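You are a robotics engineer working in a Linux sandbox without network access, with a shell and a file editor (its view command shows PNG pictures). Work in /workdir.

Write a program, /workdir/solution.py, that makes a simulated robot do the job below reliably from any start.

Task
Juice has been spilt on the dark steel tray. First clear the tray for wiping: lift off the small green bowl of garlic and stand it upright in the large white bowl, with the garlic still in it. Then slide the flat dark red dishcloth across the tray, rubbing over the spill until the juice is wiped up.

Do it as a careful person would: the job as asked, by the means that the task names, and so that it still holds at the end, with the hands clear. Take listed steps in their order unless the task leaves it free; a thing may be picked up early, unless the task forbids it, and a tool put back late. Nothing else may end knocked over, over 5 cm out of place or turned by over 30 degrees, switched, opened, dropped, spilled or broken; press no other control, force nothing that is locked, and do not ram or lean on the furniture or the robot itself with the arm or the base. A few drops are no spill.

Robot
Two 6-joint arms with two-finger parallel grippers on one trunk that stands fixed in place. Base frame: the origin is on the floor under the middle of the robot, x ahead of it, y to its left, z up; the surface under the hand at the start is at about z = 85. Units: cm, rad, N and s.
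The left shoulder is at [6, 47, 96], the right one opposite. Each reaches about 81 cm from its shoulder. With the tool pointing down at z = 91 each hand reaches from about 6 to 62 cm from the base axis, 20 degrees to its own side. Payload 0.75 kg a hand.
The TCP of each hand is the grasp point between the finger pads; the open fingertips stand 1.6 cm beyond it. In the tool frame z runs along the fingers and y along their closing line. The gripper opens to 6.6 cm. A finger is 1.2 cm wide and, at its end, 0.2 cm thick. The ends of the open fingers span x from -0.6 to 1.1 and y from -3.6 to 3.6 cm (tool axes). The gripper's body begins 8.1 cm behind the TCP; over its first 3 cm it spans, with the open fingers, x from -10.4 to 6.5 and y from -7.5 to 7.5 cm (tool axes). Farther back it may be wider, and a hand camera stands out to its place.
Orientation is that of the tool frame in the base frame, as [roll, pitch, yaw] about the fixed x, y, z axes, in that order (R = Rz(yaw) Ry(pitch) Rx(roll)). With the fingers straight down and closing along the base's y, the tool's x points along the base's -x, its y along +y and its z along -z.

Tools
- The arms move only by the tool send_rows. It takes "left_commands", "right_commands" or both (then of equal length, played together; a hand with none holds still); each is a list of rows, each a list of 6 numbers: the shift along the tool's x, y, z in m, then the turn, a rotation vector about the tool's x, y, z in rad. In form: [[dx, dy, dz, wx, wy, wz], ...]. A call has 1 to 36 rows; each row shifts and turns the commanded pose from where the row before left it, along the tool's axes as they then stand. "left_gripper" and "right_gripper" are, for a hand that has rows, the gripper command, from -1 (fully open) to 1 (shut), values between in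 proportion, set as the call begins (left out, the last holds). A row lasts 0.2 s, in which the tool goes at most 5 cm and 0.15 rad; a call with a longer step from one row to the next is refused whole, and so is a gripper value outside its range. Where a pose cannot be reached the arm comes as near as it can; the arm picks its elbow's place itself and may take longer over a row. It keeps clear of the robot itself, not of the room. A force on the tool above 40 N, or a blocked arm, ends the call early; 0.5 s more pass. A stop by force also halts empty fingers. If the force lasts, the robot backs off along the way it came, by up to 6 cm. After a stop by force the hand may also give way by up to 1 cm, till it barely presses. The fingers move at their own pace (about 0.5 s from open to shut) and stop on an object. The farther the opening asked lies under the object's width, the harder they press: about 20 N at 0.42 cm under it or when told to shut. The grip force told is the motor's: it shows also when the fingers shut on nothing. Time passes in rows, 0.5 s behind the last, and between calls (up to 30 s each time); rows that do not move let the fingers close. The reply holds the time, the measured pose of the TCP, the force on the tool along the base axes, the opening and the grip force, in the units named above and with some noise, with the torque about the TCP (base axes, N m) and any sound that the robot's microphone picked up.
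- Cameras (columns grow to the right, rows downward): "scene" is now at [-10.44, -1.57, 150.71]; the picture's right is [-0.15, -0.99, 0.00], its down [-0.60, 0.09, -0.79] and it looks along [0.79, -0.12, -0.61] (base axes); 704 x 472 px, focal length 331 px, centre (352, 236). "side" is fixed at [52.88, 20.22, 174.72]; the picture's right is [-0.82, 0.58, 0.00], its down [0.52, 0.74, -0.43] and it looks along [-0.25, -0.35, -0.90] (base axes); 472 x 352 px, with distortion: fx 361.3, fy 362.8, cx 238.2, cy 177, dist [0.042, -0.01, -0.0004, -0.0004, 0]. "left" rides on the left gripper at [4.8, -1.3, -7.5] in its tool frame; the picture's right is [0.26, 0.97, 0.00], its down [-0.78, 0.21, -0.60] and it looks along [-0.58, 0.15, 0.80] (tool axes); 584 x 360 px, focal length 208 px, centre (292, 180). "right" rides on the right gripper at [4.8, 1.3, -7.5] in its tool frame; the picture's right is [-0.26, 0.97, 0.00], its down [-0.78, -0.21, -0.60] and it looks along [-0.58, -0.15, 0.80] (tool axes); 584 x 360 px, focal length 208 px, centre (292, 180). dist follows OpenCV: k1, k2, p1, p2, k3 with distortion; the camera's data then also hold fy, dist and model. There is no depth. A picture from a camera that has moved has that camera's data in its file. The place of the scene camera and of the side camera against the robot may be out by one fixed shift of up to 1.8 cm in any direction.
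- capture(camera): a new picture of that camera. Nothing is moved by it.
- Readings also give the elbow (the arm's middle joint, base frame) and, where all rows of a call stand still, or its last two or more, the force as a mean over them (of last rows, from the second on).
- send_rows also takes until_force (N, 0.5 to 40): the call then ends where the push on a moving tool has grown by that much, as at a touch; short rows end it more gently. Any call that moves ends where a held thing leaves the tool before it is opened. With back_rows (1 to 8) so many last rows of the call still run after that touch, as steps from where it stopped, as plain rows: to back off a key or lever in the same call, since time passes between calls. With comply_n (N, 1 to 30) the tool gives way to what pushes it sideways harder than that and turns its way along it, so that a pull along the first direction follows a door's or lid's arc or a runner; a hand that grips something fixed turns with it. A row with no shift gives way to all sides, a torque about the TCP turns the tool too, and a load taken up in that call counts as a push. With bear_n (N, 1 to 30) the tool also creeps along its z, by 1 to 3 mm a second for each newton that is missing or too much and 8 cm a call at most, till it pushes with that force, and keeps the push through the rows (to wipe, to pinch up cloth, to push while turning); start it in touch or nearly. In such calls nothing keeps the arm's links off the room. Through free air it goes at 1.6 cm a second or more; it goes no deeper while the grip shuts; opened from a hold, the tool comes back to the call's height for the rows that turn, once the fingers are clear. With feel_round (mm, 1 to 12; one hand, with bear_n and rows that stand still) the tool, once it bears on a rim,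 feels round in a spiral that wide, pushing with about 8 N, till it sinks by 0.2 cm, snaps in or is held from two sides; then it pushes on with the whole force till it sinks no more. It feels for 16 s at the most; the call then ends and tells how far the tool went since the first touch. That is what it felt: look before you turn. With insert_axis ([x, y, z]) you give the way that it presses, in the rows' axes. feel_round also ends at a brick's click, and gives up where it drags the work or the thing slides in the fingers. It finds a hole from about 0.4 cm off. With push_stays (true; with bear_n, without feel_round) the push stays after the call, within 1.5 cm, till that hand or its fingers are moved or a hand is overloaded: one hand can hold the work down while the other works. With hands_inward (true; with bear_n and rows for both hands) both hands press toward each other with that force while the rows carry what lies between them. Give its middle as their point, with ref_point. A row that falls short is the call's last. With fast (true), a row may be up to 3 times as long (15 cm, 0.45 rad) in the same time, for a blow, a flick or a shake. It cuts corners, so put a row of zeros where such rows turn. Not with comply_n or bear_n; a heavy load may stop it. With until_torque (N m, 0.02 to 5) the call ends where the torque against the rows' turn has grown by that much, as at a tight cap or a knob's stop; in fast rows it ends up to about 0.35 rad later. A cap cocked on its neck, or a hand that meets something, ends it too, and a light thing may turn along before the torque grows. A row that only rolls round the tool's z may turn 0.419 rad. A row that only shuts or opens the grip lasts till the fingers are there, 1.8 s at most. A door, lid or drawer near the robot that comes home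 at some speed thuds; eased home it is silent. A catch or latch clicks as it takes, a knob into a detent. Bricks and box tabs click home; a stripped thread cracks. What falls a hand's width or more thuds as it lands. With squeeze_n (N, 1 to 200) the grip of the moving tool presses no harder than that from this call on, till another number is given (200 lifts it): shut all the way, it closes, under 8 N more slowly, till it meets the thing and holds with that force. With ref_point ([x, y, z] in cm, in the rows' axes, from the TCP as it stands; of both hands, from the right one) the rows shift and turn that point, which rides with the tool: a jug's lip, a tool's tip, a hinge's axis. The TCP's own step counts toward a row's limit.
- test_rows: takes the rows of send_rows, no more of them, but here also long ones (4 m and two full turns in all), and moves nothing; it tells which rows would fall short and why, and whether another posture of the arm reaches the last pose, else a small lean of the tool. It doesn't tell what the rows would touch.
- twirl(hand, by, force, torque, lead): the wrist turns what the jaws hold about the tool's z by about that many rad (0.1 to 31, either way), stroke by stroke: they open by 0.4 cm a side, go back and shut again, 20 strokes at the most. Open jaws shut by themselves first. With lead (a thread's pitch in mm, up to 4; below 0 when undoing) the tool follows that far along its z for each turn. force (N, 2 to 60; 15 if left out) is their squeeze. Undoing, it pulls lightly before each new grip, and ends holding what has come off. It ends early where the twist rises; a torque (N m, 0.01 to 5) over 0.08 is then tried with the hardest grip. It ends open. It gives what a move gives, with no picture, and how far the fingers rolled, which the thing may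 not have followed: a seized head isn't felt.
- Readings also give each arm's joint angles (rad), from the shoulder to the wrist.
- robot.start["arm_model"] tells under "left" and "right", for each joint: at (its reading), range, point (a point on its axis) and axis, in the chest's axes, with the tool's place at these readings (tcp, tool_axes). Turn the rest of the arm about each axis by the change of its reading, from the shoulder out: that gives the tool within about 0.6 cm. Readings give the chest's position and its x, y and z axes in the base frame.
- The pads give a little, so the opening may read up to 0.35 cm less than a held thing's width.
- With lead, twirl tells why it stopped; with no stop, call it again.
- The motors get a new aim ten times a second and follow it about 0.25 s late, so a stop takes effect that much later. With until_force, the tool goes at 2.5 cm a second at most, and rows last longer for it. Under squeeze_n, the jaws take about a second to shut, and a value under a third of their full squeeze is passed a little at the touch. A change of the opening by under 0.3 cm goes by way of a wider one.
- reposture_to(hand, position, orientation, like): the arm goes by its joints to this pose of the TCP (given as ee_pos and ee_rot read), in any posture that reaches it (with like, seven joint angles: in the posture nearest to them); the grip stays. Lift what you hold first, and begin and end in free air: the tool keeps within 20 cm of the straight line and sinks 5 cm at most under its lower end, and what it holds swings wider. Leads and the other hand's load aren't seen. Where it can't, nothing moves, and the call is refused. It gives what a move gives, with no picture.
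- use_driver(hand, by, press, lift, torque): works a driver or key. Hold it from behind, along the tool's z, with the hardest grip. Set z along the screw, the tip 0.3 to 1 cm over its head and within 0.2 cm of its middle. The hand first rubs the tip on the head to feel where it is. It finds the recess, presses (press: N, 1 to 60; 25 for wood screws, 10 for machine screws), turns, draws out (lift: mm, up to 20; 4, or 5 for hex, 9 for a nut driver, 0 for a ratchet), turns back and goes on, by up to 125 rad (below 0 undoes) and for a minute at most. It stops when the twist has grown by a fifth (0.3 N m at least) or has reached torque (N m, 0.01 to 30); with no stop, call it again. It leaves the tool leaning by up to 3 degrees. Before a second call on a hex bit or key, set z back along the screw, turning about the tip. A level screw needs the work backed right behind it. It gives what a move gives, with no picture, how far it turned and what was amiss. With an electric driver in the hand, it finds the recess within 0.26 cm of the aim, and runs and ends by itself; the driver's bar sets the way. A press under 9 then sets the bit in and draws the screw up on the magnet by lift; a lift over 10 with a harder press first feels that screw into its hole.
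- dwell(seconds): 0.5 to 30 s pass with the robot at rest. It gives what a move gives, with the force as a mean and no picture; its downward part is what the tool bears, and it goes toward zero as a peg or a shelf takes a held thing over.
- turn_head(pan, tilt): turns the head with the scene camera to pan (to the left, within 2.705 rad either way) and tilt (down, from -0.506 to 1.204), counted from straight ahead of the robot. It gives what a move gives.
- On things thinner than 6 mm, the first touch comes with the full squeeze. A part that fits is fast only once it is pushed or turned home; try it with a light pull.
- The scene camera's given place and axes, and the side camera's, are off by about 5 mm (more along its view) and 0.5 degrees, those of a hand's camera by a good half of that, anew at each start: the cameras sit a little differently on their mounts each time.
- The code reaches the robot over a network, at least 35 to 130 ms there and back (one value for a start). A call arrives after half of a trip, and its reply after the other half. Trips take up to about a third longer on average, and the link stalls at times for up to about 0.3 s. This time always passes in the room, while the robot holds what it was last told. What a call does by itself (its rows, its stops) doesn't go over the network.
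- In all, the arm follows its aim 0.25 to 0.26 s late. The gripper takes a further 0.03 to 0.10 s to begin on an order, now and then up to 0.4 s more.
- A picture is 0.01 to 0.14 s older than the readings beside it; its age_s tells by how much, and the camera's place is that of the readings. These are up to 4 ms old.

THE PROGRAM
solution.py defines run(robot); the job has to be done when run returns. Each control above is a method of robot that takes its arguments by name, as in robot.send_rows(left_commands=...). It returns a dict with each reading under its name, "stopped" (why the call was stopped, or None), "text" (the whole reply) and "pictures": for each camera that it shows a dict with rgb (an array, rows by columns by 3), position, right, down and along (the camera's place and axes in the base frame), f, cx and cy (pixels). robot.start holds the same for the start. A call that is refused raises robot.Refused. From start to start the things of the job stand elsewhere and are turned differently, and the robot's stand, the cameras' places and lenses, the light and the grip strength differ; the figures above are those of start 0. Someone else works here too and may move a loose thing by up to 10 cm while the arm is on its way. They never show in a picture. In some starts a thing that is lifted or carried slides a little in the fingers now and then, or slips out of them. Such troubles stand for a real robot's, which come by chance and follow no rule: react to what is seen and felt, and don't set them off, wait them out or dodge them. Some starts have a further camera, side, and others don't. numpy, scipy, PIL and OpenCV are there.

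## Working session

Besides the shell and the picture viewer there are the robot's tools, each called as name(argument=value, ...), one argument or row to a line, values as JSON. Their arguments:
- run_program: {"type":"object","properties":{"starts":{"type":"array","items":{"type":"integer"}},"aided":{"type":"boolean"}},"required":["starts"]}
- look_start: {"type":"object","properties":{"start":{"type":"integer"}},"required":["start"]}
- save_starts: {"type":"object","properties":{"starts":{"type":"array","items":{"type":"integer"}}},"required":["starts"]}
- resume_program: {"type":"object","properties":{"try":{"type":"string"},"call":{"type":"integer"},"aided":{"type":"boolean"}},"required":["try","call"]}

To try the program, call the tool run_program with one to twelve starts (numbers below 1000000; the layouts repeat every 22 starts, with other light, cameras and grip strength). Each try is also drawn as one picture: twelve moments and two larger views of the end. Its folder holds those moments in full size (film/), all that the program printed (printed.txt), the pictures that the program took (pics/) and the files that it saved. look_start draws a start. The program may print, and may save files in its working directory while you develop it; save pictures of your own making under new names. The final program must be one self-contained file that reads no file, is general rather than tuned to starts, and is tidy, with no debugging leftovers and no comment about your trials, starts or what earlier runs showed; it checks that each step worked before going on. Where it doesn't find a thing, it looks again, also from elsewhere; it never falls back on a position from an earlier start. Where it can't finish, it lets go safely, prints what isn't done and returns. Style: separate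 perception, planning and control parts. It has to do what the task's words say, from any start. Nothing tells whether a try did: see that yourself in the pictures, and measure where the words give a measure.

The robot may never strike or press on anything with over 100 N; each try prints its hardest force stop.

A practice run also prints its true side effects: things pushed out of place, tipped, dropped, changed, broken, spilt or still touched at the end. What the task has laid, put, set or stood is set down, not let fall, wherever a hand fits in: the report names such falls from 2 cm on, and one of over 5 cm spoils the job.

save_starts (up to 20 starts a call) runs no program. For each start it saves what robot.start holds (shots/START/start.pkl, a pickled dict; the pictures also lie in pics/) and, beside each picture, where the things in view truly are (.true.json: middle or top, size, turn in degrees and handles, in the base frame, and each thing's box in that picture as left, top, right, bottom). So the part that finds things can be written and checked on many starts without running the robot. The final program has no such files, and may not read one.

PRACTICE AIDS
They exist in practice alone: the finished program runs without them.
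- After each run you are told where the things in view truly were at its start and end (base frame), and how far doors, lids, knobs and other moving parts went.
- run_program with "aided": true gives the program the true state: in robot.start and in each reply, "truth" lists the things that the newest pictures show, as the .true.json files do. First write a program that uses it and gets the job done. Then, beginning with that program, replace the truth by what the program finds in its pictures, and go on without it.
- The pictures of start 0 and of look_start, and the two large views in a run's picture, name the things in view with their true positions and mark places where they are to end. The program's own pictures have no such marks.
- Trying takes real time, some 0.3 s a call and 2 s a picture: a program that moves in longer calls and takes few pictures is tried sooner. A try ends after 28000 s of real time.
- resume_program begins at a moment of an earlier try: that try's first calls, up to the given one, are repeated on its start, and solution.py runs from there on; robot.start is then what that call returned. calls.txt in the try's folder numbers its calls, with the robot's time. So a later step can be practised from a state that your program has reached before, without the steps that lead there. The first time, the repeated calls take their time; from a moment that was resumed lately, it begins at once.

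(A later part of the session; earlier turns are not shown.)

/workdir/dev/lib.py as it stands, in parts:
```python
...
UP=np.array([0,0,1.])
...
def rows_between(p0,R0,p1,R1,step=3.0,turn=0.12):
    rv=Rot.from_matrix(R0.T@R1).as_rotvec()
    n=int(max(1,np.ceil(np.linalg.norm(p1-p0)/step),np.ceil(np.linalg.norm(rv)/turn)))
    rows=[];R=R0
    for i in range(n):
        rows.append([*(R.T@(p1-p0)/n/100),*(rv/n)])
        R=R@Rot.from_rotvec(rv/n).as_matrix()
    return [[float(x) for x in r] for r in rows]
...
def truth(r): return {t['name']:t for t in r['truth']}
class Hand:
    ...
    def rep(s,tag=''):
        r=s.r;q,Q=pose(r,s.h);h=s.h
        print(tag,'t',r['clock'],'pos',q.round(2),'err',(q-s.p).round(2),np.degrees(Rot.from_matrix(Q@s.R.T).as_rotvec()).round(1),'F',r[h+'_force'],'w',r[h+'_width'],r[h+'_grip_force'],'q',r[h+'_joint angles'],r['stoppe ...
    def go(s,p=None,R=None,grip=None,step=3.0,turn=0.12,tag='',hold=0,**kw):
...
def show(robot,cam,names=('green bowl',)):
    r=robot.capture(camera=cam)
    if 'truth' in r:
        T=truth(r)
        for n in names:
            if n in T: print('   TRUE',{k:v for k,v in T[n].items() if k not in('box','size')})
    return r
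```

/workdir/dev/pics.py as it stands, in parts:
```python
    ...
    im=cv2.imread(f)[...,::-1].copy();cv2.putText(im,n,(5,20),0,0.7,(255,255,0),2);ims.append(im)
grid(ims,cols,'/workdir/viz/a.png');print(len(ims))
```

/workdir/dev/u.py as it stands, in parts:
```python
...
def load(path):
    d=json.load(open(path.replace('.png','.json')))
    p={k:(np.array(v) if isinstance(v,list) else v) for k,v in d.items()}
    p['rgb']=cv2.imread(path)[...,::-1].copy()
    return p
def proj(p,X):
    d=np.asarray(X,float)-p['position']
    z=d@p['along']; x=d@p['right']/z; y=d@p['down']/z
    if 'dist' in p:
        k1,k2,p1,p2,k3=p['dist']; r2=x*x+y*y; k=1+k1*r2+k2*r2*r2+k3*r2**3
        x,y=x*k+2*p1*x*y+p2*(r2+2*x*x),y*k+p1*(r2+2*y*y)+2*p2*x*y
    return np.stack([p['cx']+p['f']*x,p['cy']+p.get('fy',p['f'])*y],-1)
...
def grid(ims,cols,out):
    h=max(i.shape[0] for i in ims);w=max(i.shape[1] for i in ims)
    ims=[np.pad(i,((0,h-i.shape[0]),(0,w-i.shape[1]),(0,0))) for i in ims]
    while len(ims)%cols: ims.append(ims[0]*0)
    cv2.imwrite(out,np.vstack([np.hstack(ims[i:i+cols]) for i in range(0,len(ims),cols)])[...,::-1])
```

```bash
cd /workdir; ls; cat > solution.py <<'E'
import sys; sys.path.insert(0,'/workdir/dev')
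from lib import *
N=('dark red dishcloth','dark steel tray')
def tilt(u,th):
    u=np.array([u[0],u[1],0.]);u/=np.linalg.norm(u)
    return Rot.from_rotvec(np.cross(u,UP)*th).as_matrix()
def run(robot):
    T=truth(robot.start)
    c=np.array(T['dark red dishcloth']['centre'])
    Hr=Hand(robot,'right'); Hr.go([22,-40,112],tag='park')
    robot.turn_head(pan=0.1,tilt=0.85)
    H=Hand(robot,'left')
    u=c[:2]-[6,47]
    R0=np.diag([-1.,1,-1])
    R1=tilt(u,np.radians(15))@Rot.from_euler('z',-90,degrees=True).as_matrix()@R0
    print(R1.round(2))
    show(robot,'scene',N)
    H.go([*c[:2],98],R1,grip=6.6); show(robot,'left',N)
    H.go([*c[:2],90],step=1.5); show(robot,'left',N)
    H.go([*c[:2],88.5],step=0.5); 
    r=H.go(hold=8,bear_n=5,tag='bear'); print(r['text'])
    show(robot,'left',N);show(robot,'side',N)
    for d in ([3,7,0],[0,8,0],[0,-8,0]):
        r=H.go(H.p+d,step=1,bear_n=5,tag='slide'); 
        show(robot,'left',N);show(robot,'side',N)
    print(r['text'])
    H.go(H.p+[0,0,10],tag='up')
    show(robot,'scene',N)
E
```

```text
dev
pics
runs
shots
solution.py
start0
viz
```

run_program(
  starts=[6],
  aided=true,
)

```text
start 6: the program ran to its end; ended at 23 s after 22 calls; force stops 0; side effects: none; picture: runs/006_start6/film.png
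truly, at the start (base frame, cm): green bowl middle [56.5, 5.1, 88.0], turned -90.0 degrees; mince bowl top [43.1, -26.7, 85.7], turned 172.0 degrees; dark red dishcloth middle [41.7, 1.8, 86.0], its own corners [[35.6, 8.3, 85.7], [35.5, -4.2, 85.7], [36.0, -4.5, 86.3], [35.9, 8.0, 86.3]], 52% lying open; cooker power key middle [35.3, 36.4, 91.0], slid to -0.0 (shut 0.0, open 0.2); dark steel tray middle [50.5, 13.1, 85.8], turned -90.0 degrees; cooker more key middle [35.3, 39.7, 91.0], slid to -0.0 (shut 0.0, open 0.2); large white bowl middle [43.1, -26.7, 89.3], turned 172.0 degrees; chopper cord middle [57.8, 22.8, 95.5]; cooker less key middle [35.3, 42.8, 91.0], slid to -0.0 (shut 0.0, open 0.2)
truly, at the end (base frame, cm): green bowl middle [56.5, 5.1, 88.0], turned -90.0 degrees; mince bowl top [43.1, -26.7, 85.7], turned 172.0 degrees; dark red dishcloth middle [44.7, 9.3, 85.9], its own corners [[38.3, 15.4, 85.7], [38.8, 3.0, 85.7], [39.4, 2.8, 86.3], [38.6, 15.1, 86.3]], 54% lying open; dark steel tray middle [50.5, 13.1, 85.8], turned -90.0 degrees; chopper cord middle [57.8, 22.8, 95.5]; brown bowl middle [29.5, -50.5, 87.6], turned -90.0 degrees; cooker power key middle [35.3, 36.4, 91.0], slid to -0.0 (shut 0.0, open 0.2); cooker cord middle [74.9, 3.8, 85.7]; cooker more key middle [35.3, 39.7, 91.0], slid to -0.0 (shut 0.0, open 0.2); large white bowl middle [43.1, -26.7, 89.3], turned 172.0 degrees; cooker less key middle [35.3, 42.8, 91.0], slid to -0.0 (shut 0.0, open 0.2); soup spoon middle [36.0, -62.0, 85.9], turned -2.0 degrees; chopper plug middle [75.2, -18.0, 92.8], turned -90.0 degrees; black induction cooker middle [50.7, 47.3, 88.0], turned -90.0 degrees; steel stock pot middle [55.5, 47.4, 100.5], turned -90.0 degrees; wooden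 spatula middle [37.0, -71.5, 85.6], turned 2.0 degrees
truly, parts that move: cooker power key slides from 0 (shut) to 2 (open) mm: -0 at the start, -0 to -0 on the way, -0 at the end; cooker more key slides from 0 (shut) to 2 (open) mm: -0 at the start, -0 to -0 on the way, -0 at the end; cooker less key slides from 0 (shut) to 2 (open) mm: -0 at the start, -0 to -0 on the way, -0 at the end
, [38.4, 10.2, 86.3], [39.9, 22.2, 86.3]], 'lies_open': 0.53}
   TRUE {'name': 'dark steel tray', 'centre': [50.5, 13.1, 85.8], 'yaw': -90.0, 'tilt': 0, 'foot_top_z': [85.0, 86.6]}
slide t 21.2 pos [45.25  8.65 88.57] err [ 0.55 -0.15  0.07] [-1.  -0.9 -0.1] F [-12.3, 15.7, 6.5] w 6.58 0.0 q [0.759, 0.567, 0.0, 1.356, 0.049, 0.935, -0.838] None []
   TRUE {'name': 'dark red dishcloth', 'centre': [45.1, 9.3, 85.9], 'corners': [[51.9, 3.6, 85.7], [50.7, 16.2, 85.7], [38.5, 15.0, 85.7], [39.4, 2.7, 85.7]], 'top_z': 86.4, 'own_corners': [[38.5, 15.0, 85.7], [39.4, 2.7, 85.7], [40.0, 2.6, 86.3], [38.8, 14.7, 86.3]], 'lies_open': 0.53}
   TRUE {'name': 'dark steel tray', 'centre': [50.5, 13.1, 85.8], 'yaw': -90.0, 'tilt': 0, 'foot_top_z': [85.0, 86.6]}
   TRUE {'name': 'dark red dishcloth', 'centre': [45.1, 9.3, 85.9], 'corners': [[51.9, 3.6, 85.7], [50.7, 16.1, 85.7], [38.5, 15.0, 85.7], [39.4, 2.7, 85.7]], 'top_z': 86.4, 'own_corners': [[38.5, 15.0, 85.7], [39.4, 2.7, 85.7], [40.0, 2.6, 86.3], [38.8, 14.6, 86.3]], 'lies_open': 0.53}
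   TRUE {'name': 'dark steel tray', 'centre': [50.5, 13.1, 85.8], 'yaw': -90.0, 'tilt': 0, 'foot_top_z': [85.0, 86.6]}
clock: 21.2
left_ee_pos: [45.25, 8.65, 88.57]
left_ee_rot: [2.96, 0.222, 1.548]
left_force: [-12.3, 15.7, 6.5]
left_torque: [-0.12, 0.02, -0.08]
left_width: 6.58
left_grip_force: 0.0
left_joint angles: [0.759, 0.567, 0.0, 1.356, 0.049, 0.935, -0.838]
left_elbow: [21.29, 32.39, 118.09]
right_ee_pos: [22.16, -40.09, 111.84]
right_ee_rot: [-3.138, -0.009, 3.14]
right_force: [3.8, 2.2, 1.7]
right_torque: [0.03, -0.05, -0.07]
right_width: 6.6
right_grip_force: 0.0
right_joint angles: [0.405, -0.574, 0.0, 1.897, 0.0, 1.829, 0.405]
right_elbow: [-4.4, -51.5, 124.41]
left joints allow a turn about the tool's z of: [2.094, -3.84]
chest position: [-0.01, -0.0, 96.0]
chest axes: [[1.0, 0.0, 0.0001], [0.0, 1.0, 0.0], [-0.0001, 0.0, 1.0]]
head pan, tilt: [0.099, 0.85]
up t 22.9 pos [44.84  8.61 95.15] err [ 0.14 -0.19 -3.35] [ 1.1  1.8 -0.2] F [-2.3, 3.3, -9.0] w 6.6 0.0 q [0.764, 0.538, 0.0, 1.171, 0.045, 1.211, -0.82] None []
   TRUE {'name': 'dark red dishcloth', 'centre': [44.7, 9.3, 85.9], 'corners': [[51.3, 3.3, 85.7], [50.7, 15.9, 85.7], [38.3, 15.4, 85.7], [38.8, 3.0, 85.7]], 'top_z': 86.4, 'own_corners': [[38.3, 15.4, 85.7], [38.8, 3.0, 85.7], [39.4, 2.8, 86.3], [38.6, 15.1, 86.3]], 'lies_open': 0.54}
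   TRUE {'name': 'dark steel tray', 'centre': [50.5, 13.1, 85.8], 'yaw': -90.0, 'tilt': 0, 'foot_top_z': [85.0, 86.6]}
```

```bash
cd /workdir; grep -v '^left\|^chest\|^head\|^right\|steel tray\|^clock' runs/006_start6/printed.txt | cut -c1-250 | uniq | head -30; python3 - <<'E'
import sys;sys.path.insert(0,'dev')
from u import *
fs=sorted(glob.glob('runs/006_start6/pics/*.png'));fs=[f for f in fs if '000_' not in f]
print([os.path.basename(f) for f in fs])
ims=[]
for f in fs:
    if 'scene' in f: continue
    im=cv2.imread(f)[...,::-1].copy();im=(255*(im/255.)**0.7).astype(np.uint8);cv2.putText(im,os.path.basename(f)[:3],(5,20),0,0.7,(255,255,0),2);ims.append(im)
grid(ims[1:],3,'viz/a.png')
E
```

```text
park t 2.6 pos [ 22.36 -39.83 111.95] err [ 0.36  0.17 -0.05] [ 0.4 -0.1  0.2] F [7.6, 3.1, 7.0] w 6.6 0.0 q [0.414, -0.569, 0.0, 1.888, -0.002, 1.826, 0.412] None []
[[ 0.02  0.99  0.16]
 [ 0.98  0.02 -0.2 ]
 [-0.2   0.16 -0.97]]
   TRUE {'name': 'dark red dishcloth', 'centre': [41.7, 1.8, 86.0], 'corners': [[48.0, -4.6, 85.7], [48.0, 8.0, 85.7], [35.6, 8.3, 85.7], [35.5, -4.2, 85.7]], 'top_z': 86.4, 'own_corners': [[35.6, 8.3, 85.7], [35.5, -4.2, 85.7], [36.0, -4.5, 86.3], [
 t 7.8 pos [41.58  1.66 98.25] err [-0.12 -0.14  0.25] [ 0.2  0.3 -0.1] F [-7.5, 9.0, -1.1] w 6.6 0.1 q [0.906, 0.635, 0.0, 0.902, 0.002, 1.349, -0.668] None []
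   TRUE {'name': 'dark red dishcloth', 'centre': [41.7, 1.8, 86.0], 'corners': [[48.0, -4.6, 85.7], [48.0, 8.0, 85.7], [35.6, 8.3, 85.7], [35.5, -4.2, 85.7]], 'top_z': 86.4, 'own_corners': [[35.6, 8.3, 85.7], [35.5, -4.2, 85.7], [36.0, -4.5, 86.3], [
 t 9.8 pos [41.73  1.5  90.66] err [ 0.03 -0.3   0.66] [-0.5 -0.3 -0. ] F [4.1, -5.5, 6.6] w 6.6 0.0 q [0.904, 0.661, 0.0, 1.114, 0.002, 1.096, -0.668] None []
   TRUE {'name': 'dark red dishcloth', 'centre': [41.7, 1.8, 86.0], 'corners': [[48.0, -4.6, 85.7], [48.0, 8.0, 85.7], [35.6, 8.3, 85.7], [35.5, -4.2, 85.7]], 'top_z': 86.4, 'own_corners': [[35.6, 8.3, 85.7], [35.5, -4.2, 85.7], [36.0, -4.5, 86.3], [
 t 11.1 pos [41.71  1.52 89.19] err [ 0.01 -0.28  0.69] [-0.5 -0.3 -0. ] F [2.9, -5.3, 5.8] w 6.6 0.1 q [0.904, 0.674, 0.0, 1.143, 0.002, 1.054, -0.668] None []
bear t 13.5 pos [41.96  1.22 88.54] err [ 0.26 -0.58  0.04] [-1.1 -0.8 -0.1] F [-10.2, 11.9, 9.9] w 6.58 0.1 q [0.904, 0.688, 0.0, 1.143, 0.002, 1.028, -0.668] None []
   TRUE {'name': 'dark red dishcloth', 'centre': [41.8, 1.5, 85.9], 'corners': [[48.2, -4.6, 85.7], [47.9, 7.9, 85.7], [35.6, 7.7, 85.7], [35.8, -4.5, 85.7]], 'top_z': 86.4, 'own_corners': [[35.6, 7.7, 85.7], [35.8, -4.5, 85.7], [36.3, -4.7, 86.3], [
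slide t 16.2 pos [44.73  7.44 88.57] err [ 0.03 -1.36  0.07] [-1.6 -0.5 -0.1] F [11.6, -15.7, 12.4] w 6.56 0.2 q [0.78, 0.581, 0.0, 1.332, 0.054, 0.942, -0.815] None []
   TRUE {'name': 'dark red dishcloth', 'centre': [44.5, 7.6, 85.9], 'corners': [[51.1, 13.5, 85.7], [38.7, 14.2, 85.7], [38.1, 2.0, 85.7], [50.4, 0.9, 85.7]], 'top_z': 86.4, 'own_corners': [[38.7, 14.2, 85.7], [38.1, 2.0, 85.7], [38.6, 1.8, 86.3], [3
slide t 18.7 pos [45.06 15.47 88.54] err [ 0.36 -1.33  0.04] [-1.7 -0.9  0. ] F [12.3, -13.2, 13.5] w 6.54 0.1 q [0.648, 0.421, 0.0, 1.609, 0.106, 0.829, -0.981] None []
   TRUE {'name': 'dark red dishcloth', 'centre': [44.8, 15.3, 85.9], 'corners': [[51.9, 20.3, 85.7], [39.7, 22.6, 85.7], [37.9, 10.4, 85.7], [49.8, 8.0, 85.7]], 'top_z': 86.4, 'own_corners': [[39.7, 22.6, 85.7], [37.9, 10.4, 85.7], [38.4, 10.2, 86.3]
   TRUE {'name': 'dark red dishcloth', 'centre': [44.8, 15.3, 85.9], 'corners': [[51.9, 20.3, 85.7], [39.7, 22.6, 85.7], [37.9, 10.5, 85.7], [49.8, 8.0, 85.7]], 'top_z': 86.4, 'own_corners': [[39.7, 22.6, 85.7], [37.9, 10.5, 85.7], [38.4, 10.2, 86.3]
slide t 21.2 pos [45.25  8.65 88.57] err [ 0.55 -0.15  0.07] [-1.  -0.9 -0.1] F [-12.3, 15.7, 6.5] w 6.58 0.0 q [0.759, 0.567, 0.0, 1.356, 0.049, 0.935, -0.838] None []
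   TRUE {'name': 'dark red dishcloth', 'centre': [45.1, 9.3, 85.9], 'corners': [[51.9, 3.6, 85.7], [50.7, 16.2, 85.7], [38.5, 15.0, 85.7], [39.4, 2.7, 85.7]], 'top_z': 86.4, 'own_corners': [[38.5, 15.0, 85.7], [39.4, 2.7, 85.7], [40.0, 2.6, 86.3], [3
   TRUE {'name': 'dark red dishcloth', 'centre': [45.1, 9.3, 85.9], 'corners': [[51.9, 3.6, 85.7], [50.7, 16.1, 85.7], [38.5, 15.0, 85.7], [39.4, 2.7, 85.7]], 'top_z': 86.4, 'own_corners': [[38.5, 15.0, 85.7], [39.4, 2.7, 85.7], [40.0, 2.6, 86.3], [3
up t 22.9 pos [44.84  8.61 95.15] err [ 0.14 -0.19 -3.35] [ 1.1  1.8 -0.2] F [-2.3, 3.3, -9.0] w 6.6 0.0 q [0.764, 0.538, 0.0, 1.171, 0.045, 1.211, -0.82] None []
   TRUE {'name': 'dark red dishcloth', 'centre': [44.7, 9.3, 85.9], 'corners': [[51.3, 3.3, 85.7], [50.7, 15.9, 85.7], [38.3, 15.4, 85.7], [38.8, 3.0, 85.7]], 'top_z': 86.4, 'own_corners': [[38.3, 15.4, 85.7], [38.8, 3.0, 85.7], [39.4, 2.8, 86.3], [3
['003_scene.png', '005_left.png', '008_left.png', '011_left.png', '012_side.png', '015_left.png', '016_side.png', '018_left.png', '019_side.png', '022_left.png', '023_side.png', '025_scene.png']
```

View /workdir/viz/a.png

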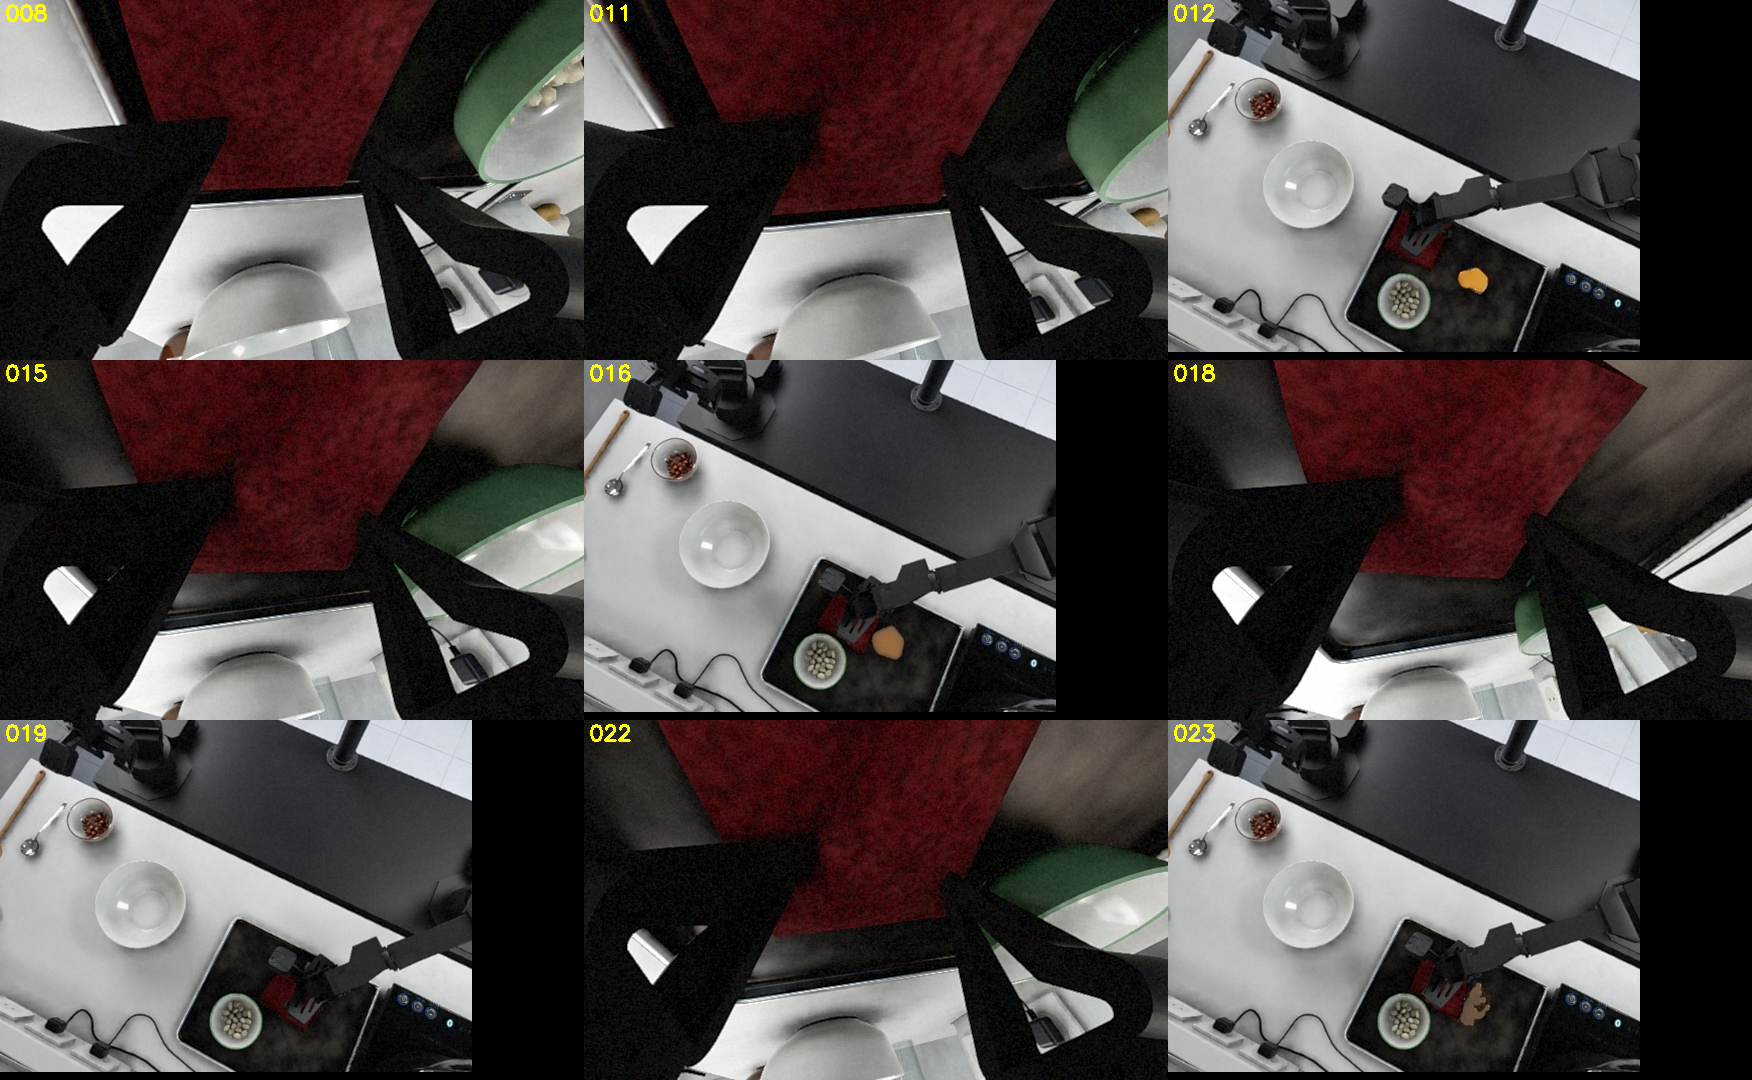

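```bash
cd /workdir; cat >> dev/u.py <<'E'
def ortho(p,z,x0,x1,y0,y1,res=0.1):
    xs=np.arange(x1,x0,-res);ys=np.arange(y1,y0,-res)
    X,Y=np.meshgrid(xs,ys,indexing='ij')
    uv=proj(p,np.stack([X,Y,0*X+z],-1)).astype(np.float32)
    return cv2.remap(p['rgb'],uv[...,0],uv[...,1],cv2.INTER_LINEAR)
def gam(im,g=0.7): return (255*(im/255.)**g).astype(np.uint8)
E
python3 - <<'E'
import sys;sys.path.insert(0,'dev')
from u import *
ims=[gam(ortho(load(f'runs/006_start6/pics/{n}.png'),85.4,30,72,-10,36)) for n in ('003_scene','025_scene','012_side','016_side','023_side')]
grid(ims,3,'viz/a.png')
E
```

```text
(no output)
```

View /workdir/viz/a.png

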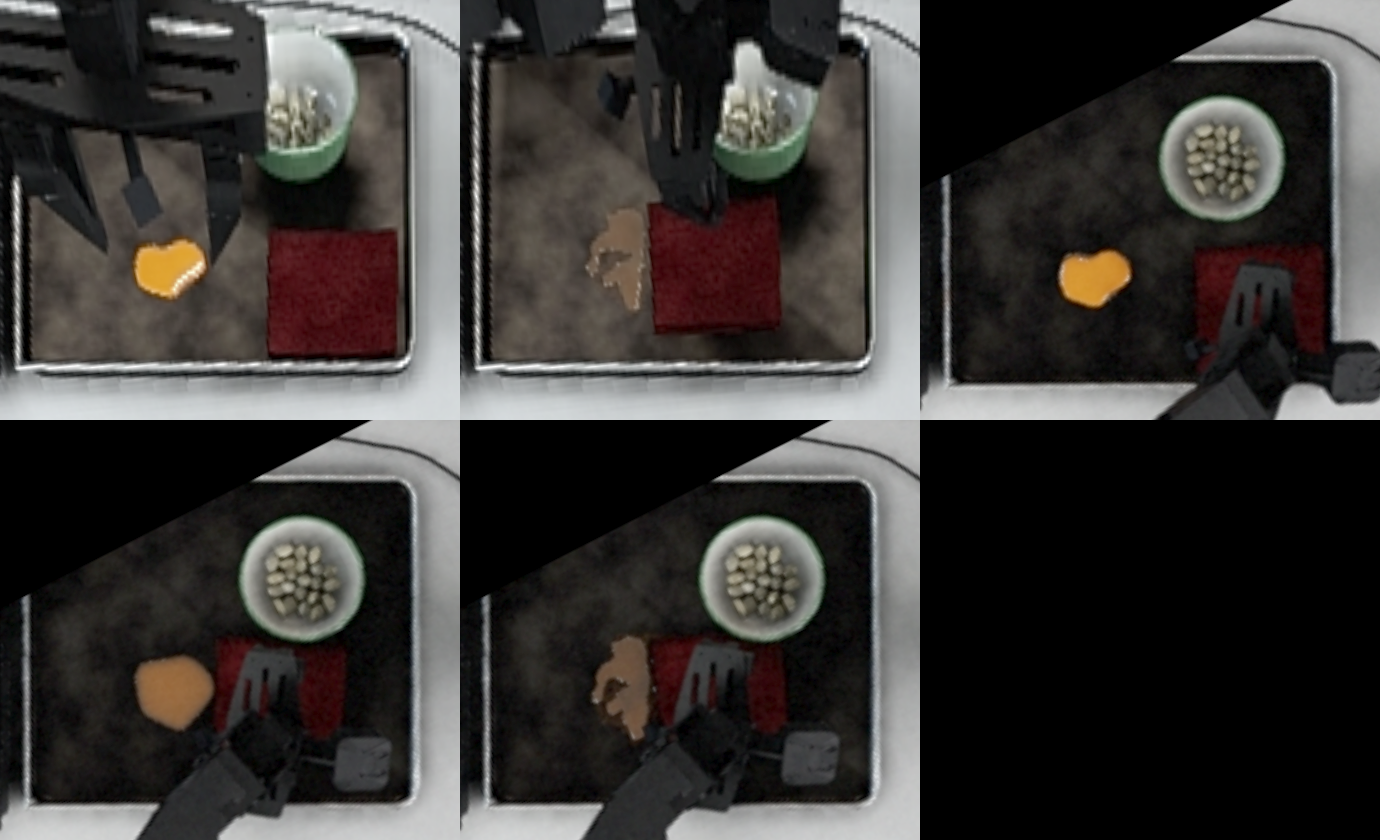

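```bash
cd /workdir; cat > solution.py <<'E'
import sys; sys.path.insert(0,'/workdir/dev')
from lib import *
N=('dark red dishcloth',)
def nat(u,th):
    u=np.array([u[0],u[1],0.]);u/=np.linalg.norm(u)
    z=np.sin(th)*u-np.cos(th)*UP;y=np.cross(UP,u)
    return np.column_stack([np.cross(y,z),y,z])
def path(H,pts,step,**kw):
    rows=[];p=H.p
    for q in pts:
        q=np.array([q[0],q[1],H.p[2]]);rows+=rows_between(p,H.R,q,H.R,step);p=q
    while rows:
        H.r=H.robot.send_rows(left_commands=rows[:36],**kw);rows=rows[36:]
        if H.r['stopped']:print(H.r['text'])
    H.p=p;H.rep('path')
def run(robot):
    T=truth(robot.start)
    c=np.array(T['dark red dishcloth']['centre'])
    Hr=Hand(robot,'right'); Hr.go([22,-40,112],tag='park')
    robot.turn_head(pan=0.1,tilt=0.85)
    H=Hand(robot,'left')
    u=c[:2]-[6,47]
    R1=nat(u,np.radians(18))
    c=c-1.6*R1[:,2]
    H.go([*c[:2],98],R1,grip=5); show(robot,'left',N)
    H.go([*c[:2],88.5],step=1)
    r=H.go(hold=8,bear_n=4,tag='bear')
    show(robot,'left',N)
    o=H.p[:2]-T['dark red dishcloth']['centre'][:2]
    for k in range(5):
        path(H,[o+[43.5,8],o+[44,22.5],o+[43.5,8],o+[43,3.5]],1.5,bear_n=4)
        show(robot,'side',N);robot.capture(camera='scene')
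    H.go(H.p+[0,0,14],tag='up')
    H.go([22,30,112],tag='away')
    show(robot,'scene',N);show(robot,'side',('dark steel tray',))
E
```

```text
(no output)
```

run_program(
  starts=[6],
  aided=true,
)

```text
start 6: the program ran to its end; ended at 50 s after 26 calls; force stops 0; side effects: none; picture: runs/007_start6/film.png
truly, at the start (base frame, cm): green bowl middle [56.5, 5.1, 88.0], turned -90.0 degrees; mince bowl top [43.1, -26.7, 85.7], turned 172.0 degrees; dark red dishcloth middle [41.7, 1.8, 86.0], its own corners [[35.6, 8.3, 85.7], [35.5, -4.2, 85.7], [36.0, -4.5, 86.3], [35.9, 8.0, 86.3]], 52% lying open; cooker power key middle [35.3, 36.4, 91.0], slid to -0.0 (shut 0.0, open 0.2); dark steel tray middle [50.5, 13.1, 85.8], turned -90.0 degrees; cooker more key middle [35.3, 39.7, 91.0], slid to -0.0 (shut 0.0, open 0.2); large white bowl middle [43.1, -26.7, 89.3], turned 172.0 degrees; chopper cord middle [57.8, 22.8, 95.5]; cooker less key middle [35.3, 42.8, 91.0], slid to -0.0 (shut 0.0, open 0.2)
truly, at the end (base frame, cm): green bowl middle [56.5, 5.1, 88.0], turned -90.0 degrees; mince bowl top [43.1, -26.7, 85.7], turned 172.0 degrees; dark red dishcloth middle [43.4, 3.6, 85.9], its own corners [[36.6, 9.3, 85.7], [38.0, -3.1, 85.7], [38.6, -3.3, 86.3], [36.9, 9.0, 86.3]], 54% lying open; cooker power key middle [35.3, 36.4, 91.0], slid to -0.0 (shut 0.0, open 0.2); cooker more key middle [35.3, 39.7, 91.0], slid to -0.0 (shut 0.0, open 0.2); cooker less key middle [35.3, 42.8, 91.0], slid to -0.0 (shut 0.0, open 0.2); brown bowl middle [29.5, -50.5, 87.6], turned -90.0 degrees; large white bowl middle [43.1, -26.7, 89.3], turned 172.0 degrees; chopper cord middle [57.8, 22.8, 95.5]; steel stock pot middle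 [55.5, 47.4, 100.5], turned -90.0 degrees; soup spoon middle [36.0, -62.0, 85.9], turned -2.0 degrees; black induction cooker middle [50.7, 47.3, 88.0], turned -90.0 degrees; dark steel tray middle [50.5, 13.1, 85.8], turned -90.0 degrees; teal chopper motor middle [31.2, 72.1, 108.3], turned -152.0 degrees; wooden spatula middle [37.0, -71.5, 85.6], turned 2.0 degrees
truly, parts that move: cooker power key slides from 0 (shut) to 2 (open) mm: -0 at the start, -0 to -0 on the way, -0 at the end; cooker more key slides from 0 (shut) to 2 (open) mm: -0 at the start, -0 to -0 on the way, -0 at the end; cooker less key slides from 0 (shut) to 2 (open) mm: -0 at the start, -0 to -0 on the way, -0 at the end
 -0.8  0.2] F [-12.0, 16.8, 6.4] w 4.96 0.2 q [0.85, 0.627, 0.0, 1.278, 0.024, 0.897, -0.059] None []
   TRUE {'name': 'dark red dishcloth', 'centre': [43.6, 3.6, 85.9], 'corners': [[50.5, -1.9, 85.7], [49.1, 10.6, 85.7], [36.8, 9.2, 85.7], [38.1, -3.0, 85.7]], 'top_z': 86.4, 'own_corners': [[36.8, 9.2, 85.7], [38.1, -3.0, 85.7], [38.6, -3.2, 86.3], [37.1, 8.9, 86.3]], 'lies_open': 0.54}
path t 31.3 pos [43.58  3.57 88.16] err [ 0.89 -0.32 -0.34] [-1.2 -0.7  0.3] F [-12.2, 17.3, 6.6] w 4.96 0.0 q [0.85, 0.628, 0.0, 1.274, 0.023, 0.901, -0.059] None []
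   TRUE {'name': 'dark red dishcloth', 'centre': [43.5, 3.6, 85.9], 'corners': [[50.5, -1.8, 85.7], [48.9, 10.7, 85.7], [36.7, 9.2, 85.7], [38.1, -3.1, 85.7]], 'top_z': 86.4, 'own_corners': [[36.7, 9.2, 85.7], [38.1, -3.1, 85.7], [38.7, -3.2, 86.3], [37.0, 8.9, 86.3]], 'lies_open': 0.53}
path t 37.8 pos [43.55  3.65 88.15] err [ 0.86 -0.24 -0.35] [-1.3 -0.8  0.4] F [-11.7, 16.8, 4.9] w 4.96 0.1 q [0.85, 0.625, 0.0, 1.281, 0.023, 0.897, -0.058] None []
   TRUE {'name': 'dark red dishcloth', 'centre': [43.5, 3.7, 85.9], 'corners': [[50.5, -1.8, 85.7], [49.0, 10.7, 85.7], [36.7, 9.3, 85.7], [38.1, -3.0, 85.7]], 'top_z': 86.4, 'own_corners': [[36.7, 9.3, 85.7], [38.1, -3.0, 85.7], [38.7, -3.2, 86.3], [37.0, 9.0, 86.3]], 'lies_open': 0.54}
path t 44.4 pos [43.55  3.61 88.15] err [ 0.86 -0.28 -0.35] [-1.2 -0.7  0.3] F [-10.9, 16.6, 6.0] w 4.96 0.0 q [0.852, 0.627, 0.0, 1.278, 0.023, 0.899, -0.058] None []
   TRUE {'name': 'dark red dishcloth', 'centre': [43.5, 3.6, 85.9], 'corners': [[50.5, -1.8, 85.7], [48.9, 10.7, 85.7], [36.7, 9.2, 85.7], [38.1, -3.1, 85.7]], 'top_z': 86.4, 'own_corners': [[36.7, 9.2, 85.7], [38.1, -3.1, 85.7], [38.7, -3.2, 86.3], [37.0, 8.9, 86.3]], 'lies_open': 0.54}
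up t 46.3 pos [42.99  3.44 98.58] err [ 0.3  -0.45 -3.92] [ 1.4  1.7 -0.2] F [-2.6, 2.5, -8.5] w 5.0 0.0 q [0.859, 0.593, 0.0, 0.969, 0.021, 1.304, -0.049] None []
away t 49.3 pos [ 22.85  29.37 110.42] err [ 0.85 -0.63 -1.58] [-0.6 -0.1  0. ] F [5.9, -7.7, 7.0] w 5.0 0.0 q [0.77, -0.579, 0.0, 1.983, 0.047, 1.419, -0.131] None []
   TRUE {'name': 'dark red dishcloth', 'centre': [43.4, 3.6, 85.9], 'corners': [[50.4, -1.9, 85.7], [48.9, 10.6, 85.7], [36.6, 9.3, 85.7], [38.0, -3.1, 85.7]], 'top_z': 86.4, 'own_corners': [[36.6, 9.3, 85.7], [38.0, -3.1, 85.7], [38.6, -3.3, 86.3], [36.9, 9.0, 86.3]], 'lies_open': 0.54}
   TRUE {'name': 'dark steel tray', 'centre': [50.5, 13.1, 85.8], 'yaw': -90.0, 'tilt': 0, 'foot_top_z': [85.0, 86.6]}
```

```bash
cd /workdir; grep -v TRUE runs/007_start6/printed.txt | cut -c1-130 | head -6; python3 - <<'E'
import sys;sys.path.insert(0,'dev')
from u import *
ims=[]
for c in ('side','scene'):
  fs=[f for f in sorted(glob.glob(f'runs/007_start6/pics/*{c}.png')) if '000_' not in f]
  ims+=[gam(ortho(load(f),85.4,32,58,4,34),0.6) for f in fs]
grid(ims,6,'viz/a.png')
E
```

```text
park t 2.6 pos [ 22.36 -39.86 111.95] err [ 0.36  0.14 -0.05] [ 0.4 -0.1  0.2] F [7.6, 2.9, 7.0] w 6.6 0.0 q [0.412, -0.569, 0.0, 
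 t 6.4 pos [41.24  2.42 98.28] err [-0.15  0.23  0.28] [0.2 0.4 0.2] F [-13.9, 17.4, -5.0] w 5.0 0.1 q [0.902, 0.553, 0.0, 1.056, 
 t 9.2 pos [41.52  2.05 89.29] err [ 0.13 -0.14  0.79] [-0.6 -0.2  0. ] F [4.2, -5.4, 6.4] w 5.0 0.0 q [0.901, 0.618, 0.0, 1.25, 0
bear t 11.6 pos [41.87  1.56 88.11] err [ 0.48 -0.63 -0.39] [-1.1 -0.6  0. ] F [-11.0, 13.7, 9.5] w 4.98 0.1 q [0.901, 0.648, 0.0,
path t 18.2 pos [43.6   3.61 88.16] err [ 0.91 -0.28 -0.34] [-1.2 -0.7  0.2] F [-12.4, 16.9, 6.7] w 4.96 0.1 q [0.85, 0.628, 0.0, 
path t 24.7 pos [43.61  3.6  88.16] err [ 0.92 -0.29 -0.34] [-1.3 -0.8  0.2] F [-12.0, 16.8, 6.4] w 4.96 0.2 q [0.85, 0.627, 0.0, 
```

View /workdir/viz/a.png

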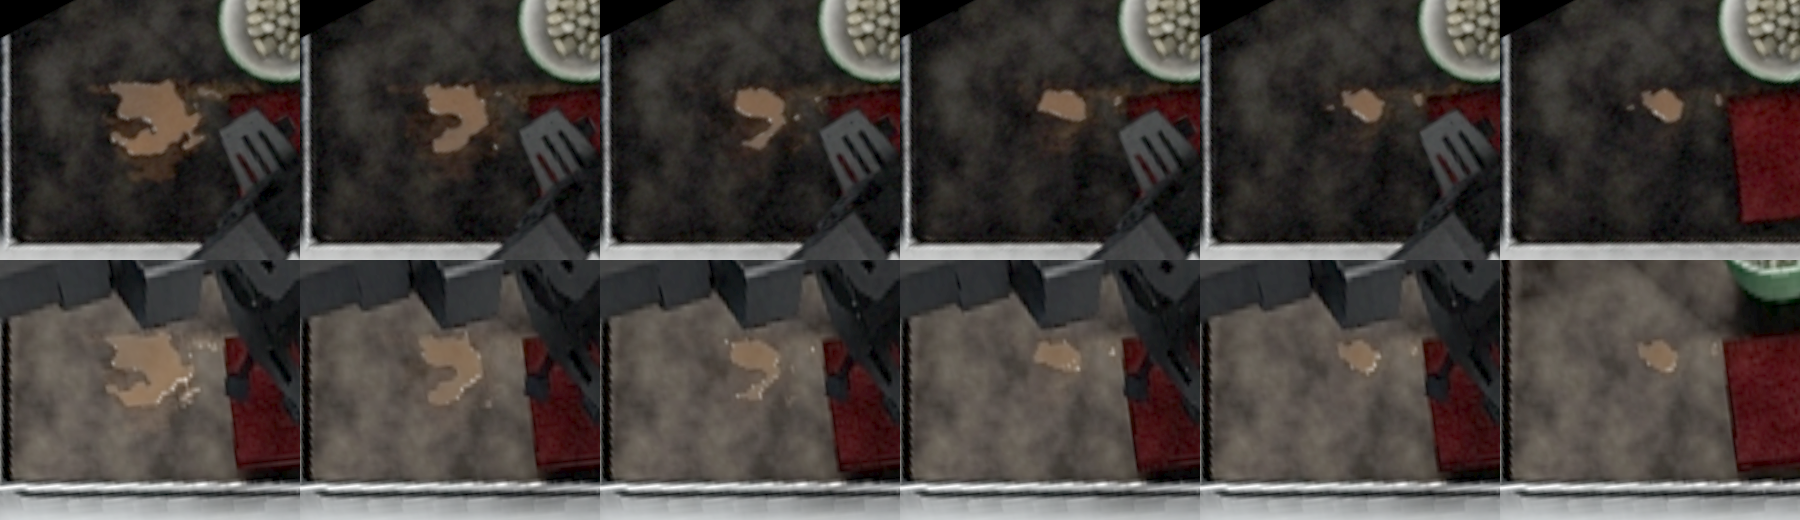

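```bash
cd /workdir; cat >> dev/u.py <<'E'
def start(s):
    d=pickle.load(open(f'/workdir/shots/{s}/start.pkl','rb'));T={}
    for f in glob.glob(f'/workdir/shots/{s}/pics/*.true.json'):
        for t in json.load(open(f))['things']: T[t['name']]=t
    return d,T
STARTS=[s for s in sorted(int(x) for x in os.listdir('/workdir/shots')) if os.path.exists(f'/workdir/shots/{s}/start.pkl')]
E
python3 - <<'E'
import sys;sys.path.insert(0,'dev')
from u import *
ims=[]
for s in STARTS[::3]:
    d,T=start(s);p=d['pictures']['scene'];g=np.array(T['green bowl']['centre']);c=np.array(T['dark red dishcloth']['centre'])
    def col(X):
        u,v=proj(p,X).round().astype(int);return p['rgb'][v-1:v+2,u-1:u+2].reshape(-1,3).mean(0).round().astype(int)
    print(s,'cloth',col(c),'green',col(g+[-4.9,0,0]),'juice',col(c+[2.3,16,-.6]),'tray',col(c+[11,17,-.6]),'counter',col(c+[-13,0,-1]))
for s in (1,2,7,10,14,19):
    d,T=start(s);p=d['pictures']['scene']
    ims.append(ortho(p,93.6,10,80,-65,45,0.2))
grid(ims,3,'viz/a.png')
E
```

```text
0 cloth [49 10 11] green [1 3 0] juice [220 137  45] tray [62 53 46] counter [209 209 212]
3 cloth [46  5  9] green [3 4 3] juice [169 132  89] tray [69 62 55] counter [201 207 211]
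6 cloth [52 10 11] green [26 39 26] juice [222 186 124] tray [56 51 44] counter [209 215 218]
9 cloth [62  8  8] green [6 9 4] juice [122  74  47] tray [52 39 30] counter [245 213 196]
12 cloth [52  8 10] green [54 78 55] juice [226 141  29] tray [69 61 53] counter [221 220 222]
15 cloth [56  9 10] green [52 72 47] juice [224 138  24] tray [59 52 45] counter [205 197 193]
18 cloth [46  7 10] green [43 67 50] juice [210 141  29] tray [21 24 29] counter [195 205 220]
21 cloth [51  7  9] green [27 41 27] juice [216 135  28] tray [75 65 56] counter [208 203 201]
24 cloth [55  9 10] green [4 3 3] juice [152  93  44] tray [55 43 37] counter [223 205 197]
28 cloth [51  8 10] green [47 69 46] juice [220 132  25] tray [32 28 26] counter [199 193 189]
31 cloth [51  9 11] green [36 52 36] juice [198 121  30] tray [54 49 44] counter [204 205 207]
34 cloth [49  9 10] green [14 22 14] juice [186 141  89] tray [59 50 42] counter [200 199 198]
37 cloth [49  8  8] green [40 55 34] juice [214 129  62] tray [60 46 35] counter [203 184 172]
```

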